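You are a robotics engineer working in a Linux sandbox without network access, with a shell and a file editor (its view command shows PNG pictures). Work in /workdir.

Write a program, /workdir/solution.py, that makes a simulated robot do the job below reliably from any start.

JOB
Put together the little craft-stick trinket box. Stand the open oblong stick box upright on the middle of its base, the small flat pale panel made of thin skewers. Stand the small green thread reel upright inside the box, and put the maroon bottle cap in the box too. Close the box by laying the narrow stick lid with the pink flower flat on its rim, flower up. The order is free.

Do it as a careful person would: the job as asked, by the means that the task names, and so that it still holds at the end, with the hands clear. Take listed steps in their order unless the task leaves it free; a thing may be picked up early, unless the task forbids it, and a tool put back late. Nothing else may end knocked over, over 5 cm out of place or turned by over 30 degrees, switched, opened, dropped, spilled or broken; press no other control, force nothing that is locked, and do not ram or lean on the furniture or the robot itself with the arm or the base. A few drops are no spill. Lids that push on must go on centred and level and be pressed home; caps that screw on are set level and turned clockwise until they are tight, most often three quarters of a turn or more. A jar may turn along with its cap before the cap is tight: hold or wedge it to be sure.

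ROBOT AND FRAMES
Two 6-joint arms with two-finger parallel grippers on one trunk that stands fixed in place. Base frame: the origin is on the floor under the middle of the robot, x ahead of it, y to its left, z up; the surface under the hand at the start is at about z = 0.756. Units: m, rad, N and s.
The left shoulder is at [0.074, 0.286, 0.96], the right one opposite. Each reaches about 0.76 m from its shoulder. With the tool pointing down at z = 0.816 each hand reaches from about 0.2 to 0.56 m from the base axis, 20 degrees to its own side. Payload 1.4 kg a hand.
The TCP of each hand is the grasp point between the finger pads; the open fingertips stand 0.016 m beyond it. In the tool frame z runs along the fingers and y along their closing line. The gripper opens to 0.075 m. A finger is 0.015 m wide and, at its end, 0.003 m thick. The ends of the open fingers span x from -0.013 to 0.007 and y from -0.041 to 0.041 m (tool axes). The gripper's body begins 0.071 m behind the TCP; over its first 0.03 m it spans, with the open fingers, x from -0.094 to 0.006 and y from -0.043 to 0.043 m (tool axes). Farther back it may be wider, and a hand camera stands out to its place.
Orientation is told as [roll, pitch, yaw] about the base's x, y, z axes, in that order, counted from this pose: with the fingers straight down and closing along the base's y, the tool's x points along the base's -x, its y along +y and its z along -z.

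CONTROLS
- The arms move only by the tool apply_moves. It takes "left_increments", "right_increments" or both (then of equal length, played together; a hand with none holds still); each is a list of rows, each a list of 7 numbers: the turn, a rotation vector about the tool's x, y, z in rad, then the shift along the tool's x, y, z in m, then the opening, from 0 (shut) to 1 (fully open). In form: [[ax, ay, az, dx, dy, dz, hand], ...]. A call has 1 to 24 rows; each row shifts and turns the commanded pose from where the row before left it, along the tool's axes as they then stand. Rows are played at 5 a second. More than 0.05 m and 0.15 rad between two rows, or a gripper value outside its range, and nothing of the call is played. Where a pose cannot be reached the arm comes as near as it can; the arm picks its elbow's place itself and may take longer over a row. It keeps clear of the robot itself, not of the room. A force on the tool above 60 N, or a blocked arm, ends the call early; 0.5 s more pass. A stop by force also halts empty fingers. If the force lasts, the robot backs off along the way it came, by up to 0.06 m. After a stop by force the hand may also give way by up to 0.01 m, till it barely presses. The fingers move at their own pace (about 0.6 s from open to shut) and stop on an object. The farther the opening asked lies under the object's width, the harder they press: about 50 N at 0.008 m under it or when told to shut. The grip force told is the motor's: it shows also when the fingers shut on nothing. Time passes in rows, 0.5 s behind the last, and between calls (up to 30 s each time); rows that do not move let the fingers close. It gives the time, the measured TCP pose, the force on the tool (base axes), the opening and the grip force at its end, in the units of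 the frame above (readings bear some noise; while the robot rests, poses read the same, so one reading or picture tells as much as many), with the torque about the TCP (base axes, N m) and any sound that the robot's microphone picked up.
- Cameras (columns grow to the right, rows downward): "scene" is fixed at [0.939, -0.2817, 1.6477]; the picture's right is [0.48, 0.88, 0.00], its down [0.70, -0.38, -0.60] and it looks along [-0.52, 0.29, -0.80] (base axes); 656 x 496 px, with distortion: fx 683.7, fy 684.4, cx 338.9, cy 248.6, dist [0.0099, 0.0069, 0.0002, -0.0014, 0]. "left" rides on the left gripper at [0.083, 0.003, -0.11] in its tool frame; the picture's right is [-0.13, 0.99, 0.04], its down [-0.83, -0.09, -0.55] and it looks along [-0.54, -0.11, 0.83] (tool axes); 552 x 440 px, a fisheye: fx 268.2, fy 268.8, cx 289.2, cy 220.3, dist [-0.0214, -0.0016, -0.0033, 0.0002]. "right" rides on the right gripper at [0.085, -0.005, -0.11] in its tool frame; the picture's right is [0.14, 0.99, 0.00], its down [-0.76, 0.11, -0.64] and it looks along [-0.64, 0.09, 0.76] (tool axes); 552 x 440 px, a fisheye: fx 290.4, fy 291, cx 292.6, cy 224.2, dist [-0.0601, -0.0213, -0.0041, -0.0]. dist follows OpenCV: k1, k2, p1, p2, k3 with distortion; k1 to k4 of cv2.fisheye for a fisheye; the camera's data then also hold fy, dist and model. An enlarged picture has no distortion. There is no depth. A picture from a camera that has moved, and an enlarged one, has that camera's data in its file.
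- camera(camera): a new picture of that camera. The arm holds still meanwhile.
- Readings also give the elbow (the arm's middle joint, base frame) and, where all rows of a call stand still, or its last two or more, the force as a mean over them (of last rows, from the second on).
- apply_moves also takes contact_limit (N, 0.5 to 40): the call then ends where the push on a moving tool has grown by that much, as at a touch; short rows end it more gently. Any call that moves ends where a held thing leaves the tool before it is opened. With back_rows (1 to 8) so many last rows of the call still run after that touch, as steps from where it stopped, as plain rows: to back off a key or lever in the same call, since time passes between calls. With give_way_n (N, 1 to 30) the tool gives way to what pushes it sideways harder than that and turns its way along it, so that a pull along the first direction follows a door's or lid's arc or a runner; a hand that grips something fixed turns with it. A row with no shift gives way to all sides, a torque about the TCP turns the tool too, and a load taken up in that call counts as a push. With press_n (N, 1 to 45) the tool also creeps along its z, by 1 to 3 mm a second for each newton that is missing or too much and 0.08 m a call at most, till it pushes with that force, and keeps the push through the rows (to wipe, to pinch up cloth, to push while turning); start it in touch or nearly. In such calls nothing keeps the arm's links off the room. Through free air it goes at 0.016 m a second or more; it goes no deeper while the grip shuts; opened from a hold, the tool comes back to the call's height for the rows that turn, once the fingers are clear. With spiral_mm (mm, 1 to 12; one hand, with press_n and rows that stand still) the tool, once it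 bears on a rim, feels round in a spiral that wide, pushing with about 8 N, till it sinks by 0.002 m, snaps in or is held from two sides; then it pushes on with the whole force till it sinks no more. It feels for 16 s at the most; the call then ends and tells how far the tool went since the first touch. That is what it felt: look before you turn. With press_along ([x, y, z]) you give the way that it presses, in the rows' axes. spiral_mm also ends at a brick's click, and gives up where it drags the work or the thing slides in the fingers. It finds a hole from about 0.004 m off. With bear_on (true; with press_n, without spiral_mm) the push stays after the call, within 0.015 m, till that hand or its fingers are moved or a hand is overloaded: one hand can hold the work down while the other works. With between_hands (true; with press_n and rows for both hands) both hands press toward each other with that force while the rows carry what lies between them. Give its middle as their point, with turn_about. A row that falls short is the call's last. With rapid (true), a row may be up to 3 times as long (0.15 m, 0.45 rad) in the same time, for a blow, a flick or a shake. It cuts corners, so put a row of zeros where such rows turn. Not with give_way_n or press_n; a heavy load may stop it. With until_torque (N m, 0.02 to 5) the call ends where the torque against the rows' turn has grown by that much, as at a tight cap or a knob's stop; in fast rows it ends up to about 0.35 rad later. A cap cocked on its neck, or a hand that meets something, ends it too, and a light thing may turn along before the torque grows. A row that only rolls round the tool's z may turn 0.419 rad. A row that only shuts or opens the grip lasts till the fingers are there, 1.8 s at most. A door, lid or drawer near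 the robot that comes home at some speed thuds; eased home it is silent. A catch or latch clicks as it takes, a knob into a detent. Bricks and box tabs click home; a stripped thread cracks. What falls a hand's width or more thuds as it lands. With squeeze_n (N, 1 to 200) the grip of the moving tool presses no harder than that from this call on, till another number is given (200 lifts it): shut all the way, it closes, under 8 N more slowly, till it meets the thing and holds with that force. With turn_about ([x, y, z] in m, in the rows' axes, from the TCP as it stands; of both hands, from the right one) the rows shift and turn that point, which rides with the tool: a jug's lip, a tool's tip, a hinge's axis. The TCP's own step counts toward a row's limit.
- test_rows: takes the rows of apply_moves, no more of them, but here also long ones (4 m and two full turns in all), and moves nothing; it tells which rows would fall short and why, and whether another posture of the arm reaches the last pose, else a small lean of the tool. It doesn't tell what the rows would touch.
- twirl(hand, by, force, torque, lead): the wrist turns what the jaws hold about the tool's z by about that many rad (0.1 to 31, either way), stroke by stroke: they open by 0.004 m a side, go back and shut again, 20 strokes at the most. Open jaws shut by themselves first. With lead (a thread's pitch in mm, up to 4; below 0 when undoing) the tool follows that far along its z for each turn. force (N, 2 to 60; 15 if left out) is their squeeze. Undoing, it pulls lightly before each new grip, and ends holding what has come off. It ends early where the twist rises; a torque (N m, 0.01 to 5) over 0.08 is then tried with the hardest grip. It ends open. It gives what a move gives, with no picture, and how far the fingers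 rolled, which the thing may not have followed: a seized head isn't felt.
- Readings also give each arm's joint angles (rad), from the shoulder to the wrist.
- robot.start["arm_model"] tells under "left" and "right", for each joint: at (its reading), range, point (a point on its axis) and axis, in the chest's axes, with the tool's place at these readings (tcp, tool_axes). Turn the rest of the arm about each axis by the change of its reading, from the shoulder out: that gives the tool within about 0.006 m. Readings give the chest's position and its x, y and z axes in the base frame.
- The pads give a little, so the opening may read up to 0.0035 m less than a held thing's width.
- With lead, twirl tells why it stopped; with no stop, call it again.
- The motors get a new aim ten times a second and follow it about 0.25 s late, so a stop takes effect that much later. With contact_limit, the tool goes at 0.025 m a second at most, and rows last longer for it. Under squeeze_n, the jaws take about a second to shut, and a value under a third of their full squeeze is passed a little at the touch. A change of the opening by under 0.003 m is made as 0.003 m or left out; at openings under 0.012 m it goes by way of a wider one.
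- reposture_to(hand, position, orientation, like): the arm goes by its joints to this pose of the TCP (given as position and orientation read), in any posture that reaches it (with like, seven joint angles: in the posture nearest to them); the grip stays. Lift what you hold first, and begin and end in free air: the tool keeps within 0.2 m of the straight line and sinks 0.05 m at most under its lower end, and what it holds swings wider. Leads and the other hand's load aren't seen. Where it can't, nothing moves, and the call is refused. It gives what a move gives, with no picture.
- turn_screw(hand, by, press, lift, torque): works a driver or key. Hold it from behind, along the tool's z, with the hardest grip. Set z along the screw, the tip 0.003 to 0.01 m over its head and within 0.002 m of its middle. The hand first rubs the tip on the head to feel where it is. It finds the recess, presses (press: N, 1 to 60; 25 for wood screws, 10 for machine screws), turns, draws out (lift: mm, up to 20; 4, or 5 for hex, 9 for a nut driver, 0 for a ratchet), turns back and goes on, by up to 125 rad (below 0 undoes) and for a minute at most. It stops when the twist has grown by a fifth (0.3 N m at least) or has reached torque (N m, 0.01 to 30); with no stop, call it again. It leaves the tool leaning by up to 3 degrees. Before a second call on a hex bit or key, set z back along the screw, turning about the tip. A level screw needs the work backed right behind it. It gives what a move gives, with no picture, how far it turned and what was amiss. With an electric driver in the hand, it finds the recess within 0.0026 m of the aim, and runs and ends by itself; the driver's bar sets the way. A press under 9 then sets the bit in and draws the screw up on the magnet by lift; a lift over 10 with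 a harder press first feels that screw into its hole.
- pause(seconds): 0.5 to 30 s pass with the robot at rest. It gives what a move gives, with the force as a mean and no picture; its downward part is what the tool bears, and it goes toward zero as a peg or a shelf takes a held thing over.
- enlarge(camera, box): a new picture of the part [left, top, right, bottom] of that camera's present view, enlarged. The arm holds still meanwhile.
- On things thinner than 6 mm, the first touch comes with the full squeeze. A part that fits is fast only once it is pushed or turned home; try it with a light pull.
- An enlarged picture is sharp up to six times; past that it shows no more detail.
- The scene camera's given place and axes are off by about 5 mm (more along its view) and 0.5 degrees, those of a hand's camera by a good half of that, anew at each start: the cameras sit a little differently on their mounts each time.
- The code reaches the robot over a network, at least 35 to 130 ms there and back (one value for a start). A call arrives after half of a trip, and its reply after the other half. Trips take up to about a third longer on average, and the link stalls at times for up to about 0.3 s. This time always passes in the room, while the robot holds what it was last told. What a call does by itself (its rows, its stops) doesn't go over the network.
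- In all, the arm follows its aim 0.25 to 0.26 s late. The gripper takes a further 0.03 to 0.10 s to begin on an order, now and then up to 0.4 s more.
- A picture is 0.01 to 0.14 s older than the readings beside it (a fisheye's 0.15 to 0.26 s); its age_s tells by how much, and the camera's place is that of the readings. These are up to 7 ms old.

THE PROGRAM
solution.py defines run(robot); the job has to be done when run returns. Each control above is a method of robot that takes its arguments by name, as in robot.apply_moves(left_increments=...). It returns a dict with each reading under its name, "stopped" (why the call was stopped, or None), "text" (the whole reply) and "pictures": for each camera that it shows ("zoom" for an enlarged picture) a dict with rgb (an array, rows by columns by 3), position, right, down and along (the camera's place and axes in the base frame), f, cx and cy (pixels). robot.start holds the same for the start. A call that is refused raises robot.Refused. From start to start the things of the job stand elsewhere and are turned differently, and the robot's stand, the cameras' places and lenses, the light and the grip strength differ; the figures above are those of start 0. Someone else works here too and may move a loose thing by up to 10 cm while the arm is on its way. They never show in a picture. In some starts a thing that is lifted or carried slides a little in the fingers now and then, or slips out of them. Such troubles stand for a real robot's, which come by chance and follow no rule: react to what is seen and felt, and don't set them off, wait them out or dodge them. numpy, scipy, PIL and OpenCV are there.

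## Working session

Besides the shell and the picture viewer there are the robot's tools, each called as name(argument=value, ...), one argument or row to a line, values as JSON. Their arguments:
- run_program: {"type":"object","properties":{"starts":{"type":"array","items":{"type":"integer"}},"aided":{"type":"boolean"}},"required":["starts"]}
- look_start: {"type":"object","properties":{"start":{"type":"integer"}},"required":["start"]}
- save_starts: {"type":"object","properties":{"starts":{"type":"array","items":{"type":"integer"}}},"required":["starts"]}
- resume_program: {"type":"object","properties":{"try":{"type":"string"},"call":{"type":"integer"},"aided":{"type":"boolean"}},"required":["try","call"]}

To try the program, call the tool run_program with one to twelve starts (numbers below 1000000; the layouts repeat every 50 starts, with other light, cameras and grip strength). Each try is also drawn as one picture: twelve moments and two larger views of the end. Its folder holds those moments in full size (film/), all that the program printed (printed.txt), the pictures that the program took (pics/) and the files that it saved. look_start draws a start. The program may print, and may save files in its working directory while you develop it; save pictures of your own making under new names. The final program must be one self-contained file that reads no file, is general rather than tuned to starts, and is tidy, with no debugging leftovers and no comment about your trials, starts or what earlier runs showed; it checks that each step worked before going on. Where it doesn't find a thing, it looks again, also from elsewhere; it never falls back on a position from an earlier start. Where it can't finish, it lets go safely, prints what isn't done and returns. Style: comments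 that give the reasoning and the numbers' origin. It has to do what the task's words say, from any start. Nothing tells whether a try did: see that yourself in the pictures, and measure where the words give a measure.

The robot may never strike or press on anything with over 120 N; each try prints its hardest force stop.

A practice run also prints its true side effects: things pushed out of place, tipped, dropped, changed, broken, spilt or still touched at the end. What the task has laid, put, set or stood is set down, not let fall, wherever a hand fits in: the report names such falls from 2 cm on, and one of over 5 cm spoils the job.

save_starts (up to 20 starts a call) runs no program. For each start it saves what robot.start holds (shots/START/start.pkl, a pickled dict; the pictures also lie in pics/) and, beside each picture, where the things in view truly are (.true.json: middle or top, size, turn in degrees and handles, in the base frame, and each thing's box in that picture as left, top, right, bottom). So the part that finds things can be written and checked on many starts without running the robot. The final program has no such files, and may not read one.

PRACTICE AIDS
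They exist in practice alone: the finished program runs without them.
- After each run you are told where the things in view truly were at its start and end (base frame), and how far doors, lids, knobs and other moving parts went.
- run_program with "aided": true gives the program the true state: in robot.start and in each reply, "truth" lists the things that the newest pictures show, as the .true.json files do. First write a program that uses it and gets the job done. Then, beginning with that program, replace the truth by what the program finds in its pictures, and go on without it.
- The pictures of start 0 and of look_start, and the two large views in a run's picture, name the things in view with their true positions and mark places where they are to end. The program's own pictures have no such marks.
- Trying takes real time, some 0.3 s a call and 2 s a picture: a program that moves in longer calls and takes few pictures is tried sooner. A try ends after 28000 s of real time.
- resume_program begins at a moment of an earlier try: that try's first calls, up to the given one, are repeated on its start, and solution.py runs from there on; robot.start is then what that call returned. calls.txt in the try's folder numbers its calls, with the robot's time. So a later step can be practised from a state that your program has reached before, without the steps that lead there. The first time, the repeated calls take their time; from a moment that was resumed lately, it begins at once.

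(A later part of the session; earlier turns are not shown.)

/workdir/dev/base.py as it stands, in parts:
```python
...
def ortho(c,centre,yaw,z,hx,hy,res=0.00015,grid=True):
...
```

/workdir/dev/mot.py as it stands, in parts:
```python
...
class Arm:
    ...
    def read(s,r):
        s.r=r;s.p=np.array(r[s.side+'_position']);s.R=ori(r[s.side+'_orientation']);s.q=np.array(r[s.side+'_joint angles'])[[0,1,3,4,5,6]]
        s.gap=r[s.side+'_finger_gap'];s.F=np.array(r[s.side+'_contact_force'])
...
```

```bash
cd /workdir; cat dev/vis0.py; cat dev/t1.py dev/ld.py dev/base.py
```

```text
import numpy as np, cv2
from scipy.spatial import ConvexHull
from scipy.spatial.transform import Rotation
MM=0.001
def turn(v): return Rotation.from_rotvec(v).as_matrix()
def pose(R=np.eye(3),p=(0,0,0)):
    T=np.eye(4);T[:3,:3]=R;T[:3,3]=p;return T
def inv(T): return pose(T[:3,:3].T,-T[:3,:3].T@T[:3,3])
def apply(T,X): return np.asarray(X)@T[:3,:3].T+T[:3,3]
def nudge(T,d): return pose(turn(d[3:])@T[:3,:3],T[:3,3]+d[:3])
def paper_white(rgb):
    px=rgb[::4,::4].reshape(-1,3).astype(np.float32)+1
    lum=px.mean(1);pale=(px.max(1)<1.35*px.min(1))&(lum>60)
    if pale.sum()<50: return np.full(3,220,np.float32)
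    return np.median(px[pale&(lum>=np.percentile(lum[pale],60))],axis=0)
class Picture:
    def __init__(s,data):
        s.data=data;s.f=data['f']
        s.pose=pose(Rotation.from_matrix(np.c_[data['right'],data['down'],data['along']]).as_matrix(),data['position'])
        s.rgb=(data['rgb']/paper_white(data['rgb'])).astype(np.float32);s.h,s.w=s.rgb.shape[:2]
        r,g,b=np.moveaxis(s.rgb,2,0);l=s.rgb.mean(2);y=(r+g)/2-b
        s.maps=dict(yellow=y,wood=y/(l+.1),green=(g-r)/(l+.1)+0.3*(1-l),red=(r-g)/(l+.1)+0.3*(1-l),pink=(r+b/2-1.5*g)/(l+.1),dark=1-l)
    def project(s,X):
        c=s.data;x,y,z=X.T
        if c.get('model')=='fisheye':
            r=np.hypot(x,y)+1e-12;t=np.arctan2(r,z);k=t*np.polyval(np.r_[c['dist'][::-1],1],t*t)/r;x,y=x*k,y*k
        else:
            z=np.maximum(z,1e-3);x,y=x/z,y/z
            if 'dist' in c:
                k1,k2,p1,p2,k3=c['dist'];r2=x*x+y*y;k=1+r2*(k1+r2*(k2+r2*k3))
                x,y=x*k+2*p1*x*y+p2*(r2+2*x*x),y*k+p1*(r2+2*y*y)+2*p2*x*y
        return np.c_[c['cx']+c['f']*x,c['cy']+c.get('fy',c['f'])*y]
def sample(im,uv): return cv2.remap(im,uv[...,0].astype(np.float32),uv[...,1].astype(np.float32),cv2.INTER_LINEAR,borderMode=cv2.BORDER_REPLICATE)
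# edge rows: x y nx ny zfacing zaway colour
COL=['yellow','wood','green','red','pink','dark']
def line(a,b,zlo,zhi,col,n,trim=(0,0)):
    a,b=np.array(a,float),np.array(b,float);L=np.linalg.norm(b-a);t=(b-a)/L
    return [[*(a+t*s),t[1],-t[0],zlo,zhi,COL.index(col)] for s in np.linspace(trim[0],L-trim[1],n)]
def arc(c,r,zlo,zhi,col,n,a0=0,a1=360,sign=1):
    A=np.radians(np.linspace(a0,a1,n,endpoint=(a1-a0<360)))
    return [[c[0]+r*np.cos(a),c[1]+r*np.sin(a),sign*np.cos(a),sign*np.sin(a),zlo,zhi,COL.index(col)] for a in A]
def solid(P): return np.unique(ConvexHull(np.array(P,float)).equations.round(9),axis=0)
def hidden(eye,X,planes,margin=0.):
    d=(X-eye)@planes[:,:3].T;h=planes[:,:3]@eye+planes[:,3]-margin
    t=-h/np.where(np.abs(d)<1e-12,1e-12,d)
    return np.maximum(np.where(d<0,t,0).max(1),0)<np.minimum(np.where(d>=0,t,1).min(1),1)
class Shape:
    def __init__(s,edges,solids=()):
        E=np.array(edges);s.xy=E[:,:2]*MM;s.n=np.c_[E[:,2:4],np.zeros(len(E))];s.z=E[:,4:6]*MM;s.col=E[:,6].astype(int);s.solids=[solid(np.array(p)*MM) for p in solids]
    def points(s,eye):
        facing=((eye[:2]-s.xy)*s.n[:,:2]).sum(1)>0
        return np.c_[s.xy,np.where(facing,s.z[:,0],s.z[:,1])]
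def match(pic,shape,M,reach,blockers=()):
    eye=inv(M)[:3,3];P=shape.points(eye);X=apply(M,P);uv=pic.project(X)
    t=pic.project(apply(M,P+1e-4*np.cross(shape.n,[0,0,1])))-uv;t/=np.linalg.norm(t,axis=1)[:,None]+1e-12
    n=np.c_[t[:,1],-t[:,0]];n*=np.sign(((pic.project(apply(M,P+1e-4*shape.n))-uv)*n).sum(1))[:,None]
    ok=(uv>4).all(1)&(uv<[pic.w-5,pic.h-5]).all(1)&(X[:,2]>0.02)
    for pl in shape.solids: ok&=~hidden(eye,P,pl)
    for B,pl in blockers: ok&=~hidden(inv(B)[:3,3],apply(inv(B),X),pl,2*MM)
    size=np.median(np.abs(X[:,2]))/pic.f
    w=max(2,int(round(1.2*MM/size)));k=max(3,int(round(reach/size)));S=np.arange(-k-w-3,k+w+4)
    grid=uv[:,None]+S[None,:,None]*n[:,None]
    offs=[grid+a*max(1,0.4*MM/size)*t[:,None] for a in (-1,0,1)]
    F=np.zeros(grid.shape[:2],np.float32)
    for c in np.unique(shape.col):
        m=shape.col==c;F[m]=np.mean([sample(pic.maps[COL[c]],o[m]) for o in offs],0)
    C=np.mean([sample(pic.rgb,o) for o in offs],0)
    ker=np.r_[np.ones(w),0,-np.ones(w)][None]/w
    step=cv2.filter2D(F,-1,ker)
    gain=step*np.exp(-0.5*(S/(1.2*k))**2)*(np.abs(S)<=k)
    i=gain.argmax(1);rows=np.arange(len(i));strength=step[rows,i]
    i=np.clip(i,w+3,len(S)-w-4)
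    d=C[rows,i-w]-C[rows,i+w];G=np.einsum('nsc,nc->ns',C,d)
    g=np.maximum(cv2.filter2D(G,-1,np.array([[.5,1,0,-1,-.5]])),0)
    near=np.abs(np.arange(len(S))[None]-i[:,None])<=max(2,w//2+1)
    j=np.clip((g*near).argmax(1),1,len(S)-2);a,b,c=g[rows,j-1],g[rows,j],g[rows,j+1]
    off=S[j]+np.clip(0.5*(c-a)/np.maximum(2*b-a-c,1e-6),-1,1)
    wt=np.clip((strength-0.04)/0.08,0,1)*ok
    return dict(P=P,uv=uv+off[:,None]*n,n=n,w=wt,ok=ok,size=size)
def misfit(pic,m,M): return ((pic.project(apply(M,m['P']))-m['uv'])*m['n']).sum(1)*m['size']
def fit(pic,shapes,place,sigma,reaches=(5,3,2,1.2,1.2),blockers=(),x=None):
    sigma=np.array(sigma,float);x=np.zeros(len(sigma)) if x is None else x.copy()
    for reach in reaches:
        ms=[match(pic,s,M,reach*MM,blockers) for s,M in zip(shapes,place(x))]
        res=lambda x:np.concatenate([misfit(pic,m,M) for m,M in zip(ms,place(x))])
        w0=np.concatenate([m['w']/max(0.5*MM,1.5*m['size'])**2 for m in ms])
        scale=np.concatenate([np.full(len(m['w']),max(0.25*reach*MM,0.7*m['size'])) for m in ms])
        r=res(x);J=np.array([(res(x+d)-r)/1e-5 for d in np.eye(len(x))*1e-5]).T
        for it in range(4):
            w=w0/(1+(r/scale)**2)**2 if it else w0/(1+(r/scale)**2)
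            H=J.T@(J*w[:,None])+np.diag(sigma**-2)
            x=x-np.linalg.solve(H,J.T@(w*r)+x/sigma**2);r=res(x)
    q=[]
    for m,M in zip(ms,place(x)):
        m['r']=misfit(pic,m,M);good=(np.abs(m['r'])<max(0.6*MM,m['size']))&(m['w']>0.5)
        q.append((good.sum()/max(m['ok'].sum(),1),m['ok'].mean()))
    return x,np.linalg.inv(H),q,ms
def box_shape(v):
    o=v[:8].reshape(4,2);i=v[8:16].reshape(4,2);E=[]
    for k in range(4):
        z=45.3 if k%2==0 else v[16];n=22 if k%2==0 else 14;tr=(9,9) if k%2==0 else (10,10)
        E+=line(o[k],o[(k+1)%4],z-v[17],z,'yellow',n,tr)+line(i[(k+1)%4],i[k],z-v[18],z,'yellow',n,(2,2))
    return Shape(E)
BOX0=np.array([-46.8,-34.4,48,-34.8,49.1,35.2,-43.6,25.3, -38,-26,39.6,-26.4,40.5,25.8,-35.7,17.6, 43.8,0.5,0.5])
def panel_shape(v):
    o=v[:8].reshape(4,2);E=[]
    for k in range(4): E+=line(o[k],o[(k+1)%4],v[8+k],v[12+k],'wood',24,(4,4) if k%2==0 else (16,16))
    return Shape(E)
PAN0=np.array([-43.7,-53.2,35.7,-53.5,43.7,53.5,-37.9,53.2,3,4,4,4,6,6,6,6.])
def flower_points():
    c=np.array([30.4,9.6,18.6]);A=np.radians(np.arange(0,360,30))
    return [c+22*np.array([np.cos(a),0.93*np.sin(a),0.37*np.sin(a)])+[0,0,h] for a in A for h in (0,3)]
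def lid_shape(v):
    yl,yr,yl2,yr2,xl,xr=v[:6];E=[]
    E+=line((-45,-yl),(45,-yr),v[6],1.7,'wood',26,(9,9))+line((45,yr2),(-45,yl2),v[6],1.7,'wood',22,(1,1))
    for f in (-1,-1/3,1/3,1):
        E+=arc((xl,f*v[7]+(yl2-yl)/2),4.3,v[6],1.7,'wood',5,130,230)
        if f>-1: E+=arc((xr,f*v[8]+(yr2-yr)/2),4.3,v[6],1.7,'wood',5,-50,50)
    E+=line((v[9],17),(v[10],-17),2,2,'pink',12,(2,2))
    E+=arc(v[11:13],v[13],v[14],v[14],'dark',20,150,300)
    slant=[(x,y,z) for x,y in ((-36,22),(-36,12),(4,8),(4,19)) for z in (2,7)]
    return Shape(E,[flower_points(),slant])
LID0=np.array([17.6,21.9,17.6,21.9,-45.2,45.2,0.3,13.1,17.8,-42.5,-43.5,21,0,23,3.5])
def reel_shape(v): return Shape(arc((0,0),16,v[0],v[1],'green',60))
REEL0=np.array([0,20.])
def cap_shape(v): return Shape([[*e[:2],*e[2:]] for e in arc((0,0),v[2],v[0],v[1],'red',60)])
CAP0=np.array([0,12.,17.3])
def draw(pic,ms,Ms):
    im=pic.data['rgb'].copy()
    for m,M in zip(ms,Ms):
        uv=pic.project(apply(M,m['P']))
        for p,o,w,r in zip(uv,m['ok'],m['w'],m['r']):
            if o: cv2.circle(im,tuple((p*8).astype(int)),12,(0,0,255) if w>0.5 and abs(r)<max(0.6*MM,m['size']) else (255,0,0),-1,cv2.LINE_AA,3)
    return im
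exec(open('dev/base.py').read());exec(open('dev/vis0.py').read())
SH={'stick box':(box_shape,BOX0),'skewer panel':(panel_shape,PAN0),'flower lid':(lid_shape,LID0),'green thread reel':(reel_shape,REEL0),'maroon bottle cap':(cap_shape,CAP0)}
def true_pose(t):
    T=pose(rz(np.radians(t['yaw'])),np.r_[t['centre'][:2],t['foot_top_z'][0]])
    if t['name']=='flower lid': T=T@pose(rz(np.radians(-6)),[-0.001,-0.003,0])
    return T
def grab(pic,sh,T,tilt):
    best=None;C=inv(pic.pose)
    # brute-force start: shift in the table plane
    cand=[]
    for dx in np.arange(-32,33,2)*MM:
        for dy in np.arange(-32,33,2)*MM:
            M=C@nudge(T,np.r_[dx,dy,0,0,0,0]);P=sh.points(inv(M)[:3,3]);a=pic.project(apply(M,P-2.5*MM*sh.n))[None];b=pic.project(apply(M,P+2.5*MM*sh.n))[None]
            cand.append((sum(np.clip(sample(pic.maps[COL[c]],a)-sample(pic.maps[COL[c]],b),-.3,.3)[0][sh.col==c].sum() for c in np.unique(sh.col)),dx,dy))
    for _,dx,dy in sorted(cand)[::-1][:3]:
        T0=nudge(T,np.r_[dx,dy,0,0,0,0])
        x,cov,q,ms=fit(pic,[sh],lambda x:[C@nudge(T0,x)],[.02,.02,.02,tilt,tilt,0.1],reaches=(6,5,4,3,2,1.2,1.2))
        if best is None or q[0][0]>best[0][0]: best=(q[0],nudge(T0,x),ms,cov)
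    return best
if __name__=='__main__':
  import glob
  data=[];ims=[]
  for f in sorted(glob.glob('runs/00[57]_start*/log.pkl')):
    L=pickle.load(open(f,'rb'));TT=truth(L)
    for n,z,tilt,side in [(n,z,0.01,'scene') for n,z in L['scene'].items()]+[(h['name'],h['zoom'],0.08,h['side']) for h in L['hand']]:
        pic=Picture(z);sh=SH[n][0](SH[n][1]);T=true_pose(TT[n])
        q,To,ms,cov=grab(pic,sh,T,tilt)
        print(f[5:17],side,n[:10],np.round(q,2),(To[:3,3]-T[:3,3])*1e3,np.degrees(logR(To[:3,:3]@T[:3,:3].T)))
        data.append((n,side,z,To,q,f))
        if 'start7' in f: ims.append(cv2.resize(draw(pic,ms,[inv(pic.pose)@To]),(480,400)))
  pickle.dump(data,open('dev/fits.pkl','wb'))
  ims+=[ims[0]*0]*(12-len(ims))
  cv2.imwrite('dev/a.png',np.vstack([np.hstack(ims[i:i+4]) for i in (0,4,8)])[...,::-1])
exec(open('dev/ba.py').read().split("\nif __name__")[0])
V,data=pickle.load(open('dev/ba.pkl','rb'))
import sys;sys.path.insert(0,'/workdir/dev')
exec(open('/workdir/dev/kin.py').read());exec(open('/workdir/dev/mot.py').read())
import cv2,json
np.set_printoptions(linewidth=200,suppress=True,precision=2)
def truth(L): return {t['name']:t for t in L['start']['truth'] if 'centre' in t}
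def ortho(c,centre,yaw,z,hx,hy,res=0.00015,grid=True):
    xs=np.arange(-hx,hx,res);ys=np.arange(hy,-hy,-res);X,Y=np.meshgrid(xs,ys)
    P=np.c_[X.ravel(),Y.ravel(),np.zeros(X.size)]@rz(yaw).T+np.r_[centre[:2],z]
    uv=proj(c,P).astype(np.float32).reshape(*X.shape,2)
    im=cv2.remap(c['rgb'],uv[...,0],uv[...,1],cv2.INTER_CUBIC).copy()
    if grid:
        for x in np.arange(-0.1,0.101,0.01):
            for y in np.arange(-0.1,0.101,0.01):
                u=int(round((x+hx)/res));v=int(round((hy-y)/res))
                cv2.drawMarker(im,(u,v),(255,0,0) if abs(x)<1e-6 or abs(y)<1e-6 else (0,0,255),cv2.MARKER_CROSS,9,1)
    return im
def white(rgb):
    px=rgb[::4,::4].reshape(-1,3).astype(np.float32)+1
    lum=px.mean(1);spread=np.log(px.max(1)/px.min(1))
    ok=spread<0.3
    ok&=lum>=np.percentile(lum[ok],60)
    return np.median(px[ok],0)
```

```bash
cd /workdir; cat dev/ba.py dev/exp4.py; python -c "
import pickle,numpy as np
np.set_printoptions(linewidth=200,suppress=True,precision=1)
V,d=pickle.load(open('dev/ba.pkl','rb'))
for k,v in V.items(): print(k,v)
"; ls runs; cat shots/0/pics/000_scene.true.json | head -c 2500
```

```text
exec(open('dev/t1.py').read().split("if __name__")[0])
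import glob
def cap_shape(v):
    E=arc((0,0),v[2],v[0],v[0],'red',60);F=arc((0,0),v[3],v[1],v[1],'red',60)
    return Round(v[2],v[0],v[3],v[1],'red')
class Round(Shape):
    def __init__(s,r0,z0,r1,z1,col):
        super().__init__(arc((0,0),r1,z0,z1,col,60));s.r=np.array([r0,r1])*MM
    def points(s,eye):
        side=s.n@eye-s.r[0]-(s.r[1]-s.r[0])*eye[2]/s.z[0,1]>0
        return np.where(side[:,None],s.n*s.r[0]+[0,0,s.z[0,0]],s.n*s.r[1]+[0,0,s.z[0,1]])
SH['maroon bottle cap']=(cap_shape,np.array([0,12,16.,17.]))
SH['green thread reel']=(lambda v:Round(v[2],v[0],v[3],v[1],'green'),np.array([0,20,16.,16.]))
if __name__=='__main__':
  data={n:[] for n in SH}
  for f in sorted(glob.glob('runs/00[57]_start*/log.pkl')):
    L=pickle.load(open(f,'rb'));TT=truth(L)
    for n,z,tilt,side,h in [(n,z,0.01,'scene',None) for n,z in L['scene'].items()]+[(h['name'],h['zoom'],0.08,h['side'],h) for h in L['hand']]:
        pic=Picture(z);sh=SH[n][0](SH[n][1]);T=true_pose(h['truth'][n] if h and 'truth' in h else TT[n])
        q,To,ms,cov=grab(pic,sh,T,tilt)
        data[n].append(dict(z=z,To=To,T=T,q=q,side=side,f=f,h=h,tilt=tilt))
  out={}
  for n,D in data.items():
    mk,v0=SH[n];v=v0.copy();D2=[d for d in D if d['q'][0]>0.5 and not (d['h'] and d['h'].get('tag')=='stair')]
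    for d in D2: d['pic']=Picture(d['z'])
    for it in range(6):
        H=np.eye(len(v))/0.7**2;g=(v-v0)/0.7**2;sh=mk(v);shs=[mk(v+e*1e-2) for e in np.eye(len(v))];qs=[]
        for d in D2:
            pic=d['pic'];C=inv(pic.pose);sig=np.array([.015,.015,.015,d['tilt']*.5,d['tilt']*.5,.1])
            x0=np.r_[d['To'][:3,3]-d['T'][:3,3],logR(d['To'][:3,:3]@d['T'][:3,:3].T)]
            x,cov,q,ms=fit(pic,[sh],lambda x:[C@nudge(d['T'],x)],sig,reaches=(2,1.2),x=x0);d['To']=nudge(d['T'],x);m=ms[0];qs.append(q[0][0])
            M=C@d['To'];r=m['r'];eye=inv(M)[:3,3]
            Jp=np.array([(misfit(pic,m,C@nudge(d['T'],x+e))-r)/1e-5 for e in np.eye(6)*1e-5]).T
            Js=np.array([(misfit(pic,dict(m,P=s2.points(eye)),M)-r)/1e-2 for s2 in shs]).T;Js[np.abs(Js)>5e-3]=0
            w=m['w']/(0.5*MM)**2/(1+(r/(0.6*MM))**2)**2
            A=Jp.T@(Jp*w[:,None])+np.diag(sig**-2);B=Jp.T@(Js*w[:,None]);gp=Jp.T@(w*r)+x/sig**2
            H+=Js.T@(Js*w[:,None])-B.T@np.linalg.solve(A,B);g+=Js.T@(w*r)-B.T@np.linalg.solve(A,gp)
        v=v-np.linalg.solve(H,g)
    print(n,len(D),len(D2),np.round(v,1).tolist(),'q',np.percentile(qs,[10,50,90]))
    for side in ('scene','hand'):
        e=np.array([np.r_[(d['To'][:3,3]-d['T'][:3,3])*1e3,(d['To'][:3,3]-d['T'][:3,3])@d['z']['along']*1e3,np.degrees(logR(d['To'][:3,:3]@d['T'][:3,:3].T))] for d in D2 if (d['side']=='scene')==(side=='scene')]);print('   ',side,e.mean(0),e.std(0))
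    out[n]=v
    for d in D2: del d['pic']
  pickle.dump((out,data),open('dev/ba.pkl','wb'))
def run(robot):
    s=robot.start;out={'start':s,'scene':{},'hand':[],'tips':[],'side':[]}
    T={t['name']:t for t in s['truth'] if 'centre' in t}
    A={k:Arm(robot,k) for k in ('left','right')}
    sc=s['pictures']['scene']
    def zoom(cam,c,pt,rad):
        u,v=proj(c,pt)[0];h=c['f']*rad/np.linalg.norm(pt-c['position']);H,W=c['rgb'].shape[:2]
        h=max(h,H/12);w=h
        r=robot.enlarge(camera=cam,box=[int(max(0,u-w)),int(max(0,v-h)),int(min(W,u+w)),int(min(H,v+h))])
        for t in r['truth']:
            if 'centre' in t: T[t['name']]=t
        return r['pictures']['zoom']
    names=['stick box','flower lid','skewer panel','green thread reel','maroon bottle cap']
    for n in names: out['scene'][n]=zoom('scene',sc,np.array(T[n]['centre']),0.075)
    rng=np.random.default_rng(int(sc['f']))
    def snap(a,i,tag,wide=True):
        h=robot.camera(camera=a.side)['pictures'][a.side]
        z=zoom(a.side,h,np.array(T[names[i]]['centre']),0.075 if i<3 else 0.045)
        out['hand'].append(dict(side=a.side,name=names[i],p=a.p,R=a.R,q=a.q,pic=h,zoom=z,truth=dict(T),tag=tag))
    for side,seq in (('right',[0,1,2,1,0]),('left',[3,4,2,0,4])):
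        a=A[side];home=a.p.copy(),a.R.copy();stairs=False
        for i in seq:
          for rep in range(3):
            t=T[names[i]];c=np.array(t['centre']);top=t['foot_top_z'][1]
            p=np.r_[c[:2],max(top+0.04,t['foot_top_z'][0]+0.088)]
            sh=a.kin.pt[0];rad=np.arctan2(*(p-sh)[1::-1]);ok=False
            for k in range(30):
                R=tool_R(rad+rng.uniform(-1.6,1.6),rng.choice([0,0,0.2,0.35,0.5]));q,ok=a.kin.ik(p+[0,0,0.02],R,a.q)
                ok=ok and q[2]>0.6
                if ok: break
            if not ok: continue
            a.go(np.r_[a.cp[:2],max(a.cp[2],0.88)],a.cR);a.go((a.cp+np.r_[p[:2],0.88])/2,tool_R(rad,0.3));a.go(np.r_[p[:2],0.87],R);a.go(p,R)
            snap(a,i,'pose')
            if i==0 and not stairs:
                stairs=True
                for d in ([0,6,0],[0,12,0],[0,6,0],[0,0,0],[0,-6,0],[0,0,0],[10,0,0],[0,0,0],[0,0,15],[0,0,0]):
                    a.go(p+np.array(d)*1e-3,R);snap(a,i,'stair')
        a.go(np.r_[a.cp[:2],0.89],a.cR)
        # fingers over bare paper
        p=np.array([0.45,-0.36 if side=='right' else 0.36,0.87]);a.go(p,tool_R(0,0))
        for g in (1,0.5,0):
            a.go(p,a.cR,g);a.go(p,a.cR,g);h=robot.camera(camera=side)['pictures'][side]
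            out['tips'].append(dict(side=side,gap=a.gap,p=a.p,R=a.R,zoom=zoom(side,h,a.p,0.055)))
        a.go(*home,1)
    out['trace']={k:a.trace for k,a in A.items()}
    pickle.dump(out,open('log.pkl','wb'))
stick box [-47.3 -34.3  48.2 -34.8  49.5  35.4 -44.2  25.1 -38.3 -25.8  40.  -26.2  40.9  25.8 -36.   17.4  43.8   1.4   0.4]
skewer panel [-43.2 -53.1  35.5 -54.   43.3  53.5 -37.9  53.7   2.7   4.8   3.7   4.5   5.6   6.3   6.3   5.2]
flower lid [ 17.5  23.   17.9  22.2 -44.6  46.5   0.1  13.3  18.3 -42.5 -44.9  20.4   0.6  24.1   3.8]
green thread reel [ 0.1 19.9 15.9 16. ]
maroon bottle cap [ 0.4 11.7 16.6 17.5]
003_start0
003_start22
003_start6
004_start9
005_start0
005_start10
005_start6
005_start7
006_start0
007_start12
007_start19
007_start8
{"time_s": 0.0, "things": [{"name": "stick box", "centre": [0.518, -0.142, 0.779], "size": [0.098, 0.071, 0.045], "yaw": -9.0, "tilt": 0, "foot_top_z": [0.756, 0.801], "box": [252, 330, 322, 414]}, {"name": "middle of the skewer panel, across the skewers", "top": [0.555, -0.019, 0.763], "size": [0.12, 0.036], "yaw": -154.0}, {"name": "green thread reel", "centre": [0.405, 0.151, 0.766], "size": [0.032, 0.032, 0.02], "yaw": 107.0, "tilt": 0, "foot_top_z": [0.756, 0.776], "box": [408, 230, 428, 253]}, {"name": "stick box", "top": [0.518, -0.145, 0.765], "size": [0.08, 0.048], "yaw": -5.0}, {"name": "maroon bottle cap", "centre": [0.538, 0.262, 0.762], "size": [0.036, 0.034, 0.012], "yaw": -120.0, "tilt": 0, "foot_top_z": [0.756, 0.768], "box": [511, 264, 535, 286]}, {"name": "flower lid", "centre": [0.381, -0.241, 0.769], "size": [0.104, 0.054, 0.026], "yaw": 95.0, "tilt": 0, "foot_top_z": [0.756, 0.782], "box": [153, 298, 224, 354]}, {"name": "peg lever", "centre": [0.443, 0.069, 0.767], "handles": [[0.447, 0.106, 0.77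]], "moves": "turns", "axis": [-0.99, 0.11, 0.0], "pivot": [0.444, 0.075, 0.763], "now": -0.0, "shut_open": [0.0, 16.0], "box": [369, 266, 413, 287]}, {"name": "clamping peg", "centre": [0.444, 0.075, 0.76], "size": [0.072, 0.01, 0.007], "yaw": -96.0, "tilt": 0, "foot_top_z": [0.756, 0.763], "box": [369, 272, 412, 289]}, {"name": "skewer panel", "centre": [0.555, -0.019, 0.76], "size": [0.088, 0.107, 0.007], "yaw": -154.0, "tilt": 0, "foot_top_z": [0.756, 0.763], "box": [329, 320, 421, 401]}]}
```

View /workdir/start0/pics/000_scene.png

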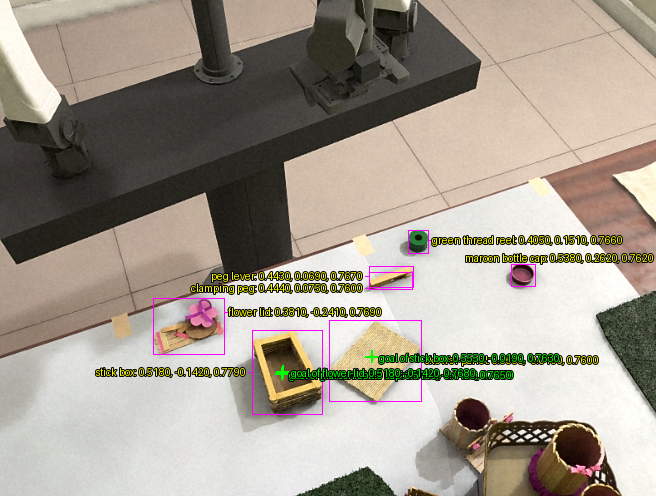

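```bash
cd /workdir; cat > dev/sc.py <<'E'
exec(open('dev/base.py').read())
ims=[]
for s in range(30):
    S=pickle.load(open(f'shots/{s}/start.pkl','rb'));c=S['pictures']['scene']
    print(s,np.array(c['position']),round(c['f']),S['left_position'],S['right_position'],S['left_orientation'][2])
    im=ortho(c,(0.55,0.03),-np.pi/2,0.76,0.5,0.32,res=0.0026,grid=False)
    ims.append(im)
cv2.imwrite('dev/a.png',np.vstack([np.hstack(ims[i:i+5]) for i in range(0,30,5)])[...,::-1])
E
python dev/sc.py
```

```text
0 [ 0.94 -0.28  1.65] 684 [0.2656, 0.0592, 1.0236] [0.2447, -0.4835, 0.9915] -0.003
1 [ 0.71 -0.73  1.49] 698 [0.3046, 0.1336, 0.9972] [0.2484, -0.4791, 0.9962] -0.002
2 [0.79 0.51 1.38] 575 [0.2657, 0.0664, 1.0047] [0.2343, -0.4916, 1.0035] -0.004
3 [ 0.95 -0.37  1.43] 631 [0.2649, 0.0613, 1.0021] [0.2897, -0.1642, 1.001] -0.004
4 [ 0.5  -0.6   1.67] 684 [0.2584, 0.0887, 1.0062] [0.2562, -0.4721, 1.0025] -0.003
5 [0.66 0.59 1.48] 505 [0.2721, 0.0298, 1.0014] [0.3222, -0.2265, 1.0006] -0.003
6 [0.7  0.63 1.35] 580 [0.2643, 0.07, 0.991] [0.336, -0.2894, 0.992] -0.003
7 [ 0.89 -0.64  1.48] 618 [0.3152, 0.1052, 0.9887] [0.2438, -0.4852, 0.9865] -0.004
8 [ 0.86 -0.41  1.59] 677 [0.3006, 0.1459, 0.9941] [0.283, -0.4329, 0.9915] -0.002
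9 [0.95 0.01 1.53] 625 [0.2682, 0.054, 0.9934] [0.3182, -0.2294, 0.9923] -0.003
10 [ 0.3  -0.66  1.43] 670 [0.2731, 0.0177, 0.9979] [0.3067, -0.2467, 0.9968] -0.003
11 [ 0.65 -0.67  1.57] 691 [0.3121, 0.116, 0.9941] [0.2652, -0.46, 0.9917] 0.002
12 [0.88 0.37 1.63] 677 [0.2818, 0.179, 1.0059] [0.292, -0.4185, 1.0046] 0.0
13 [0.9  0.1  1.48] 631 [0.273, 0.021, 0.9922] [0.3132, -0.2384, 0.9911] -0.004
14 [0.87 0.4  1.33] 611 [0.2712, -0.0039, 0.9924] [0.266, -0.2911, 0.9905] -0.005
15 [0.92 0.62 1.66] 691 [0.2675, 0.0584, 0.99] [0.287, -0.1707, 0.9897] -0.003
16 [0.91 0.3  1.48] 591 [0.2712, 0.0376, 0.9949] [0.2831, -0.2747, 0.9937] -0.004
17 [ 0.83 -0.57  1.53] 677 [0.2576, 0.0869, 1.0274] [0.2501, -0.4788, 1.0034] -0.002
18 [ 0.93 -0.49  1.54] 617 [0.2707, 0.0406, 0.9937] [0.2286, -0.4972, 1.0196] -0.003
19 [0.93 0.35 1.58] 646 [0.2955, 0.1522, 0.9938] [0.2713, -0.4557, 0.9912] -0.002
20 [ 0.9  -0.27  1.56] 675 [0.2684, 0.054, 0.9906] [0.3314, -0.2952, 1.017] -0.004
21 [ 0.57 -0.94  1.89] 704 [0.2719, 0.0305, 1.0072] [0.2083, -0.5138, 1.0063] -0.003
22 [0.93 0.05 1.42] 624 [0.2716, 0.0067, 1.0001] [0.2741, -0.2823, 0.9992] -0.004
23 [1.01 0.76 1.64] 677 [0.2671, 0.0604, 0.9925] [0.2264, -0.5031, 0.9908] -0.003
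24 [ 0.92 -0.58  1.31] 684 [0.2715, 0.0079, 0.9889] [0.3437, -0.3077, 0.9873] -0.005
25 [0.93 0.38 1.43] 599 [0.2657, 0.0651, 1.0056] [0.2291, -0.4966, 1.0048] -0.005
26 [ 0.79 -0.6   1.52] 670 [0.3095, 0.1265, 0.9957] [0.267, -0.4546, 0.9938] -0.003
27 [0.75 0.49 1.44] 588 [0.2727, 0.0231, 0.9921] [0.2828, -0.2749, 0.9905] -0.005
28 [0.88 0.39 1.62] 691 [0.3178, 0.2355, 0.9994] [0.2832, -0.433, 0.9969] 0.0
29 [0.87 0.02 1.53] 608 [0.2723, -0.0016, 1.0004] [0.324, -0.2933, 0.9982] -0.003
```

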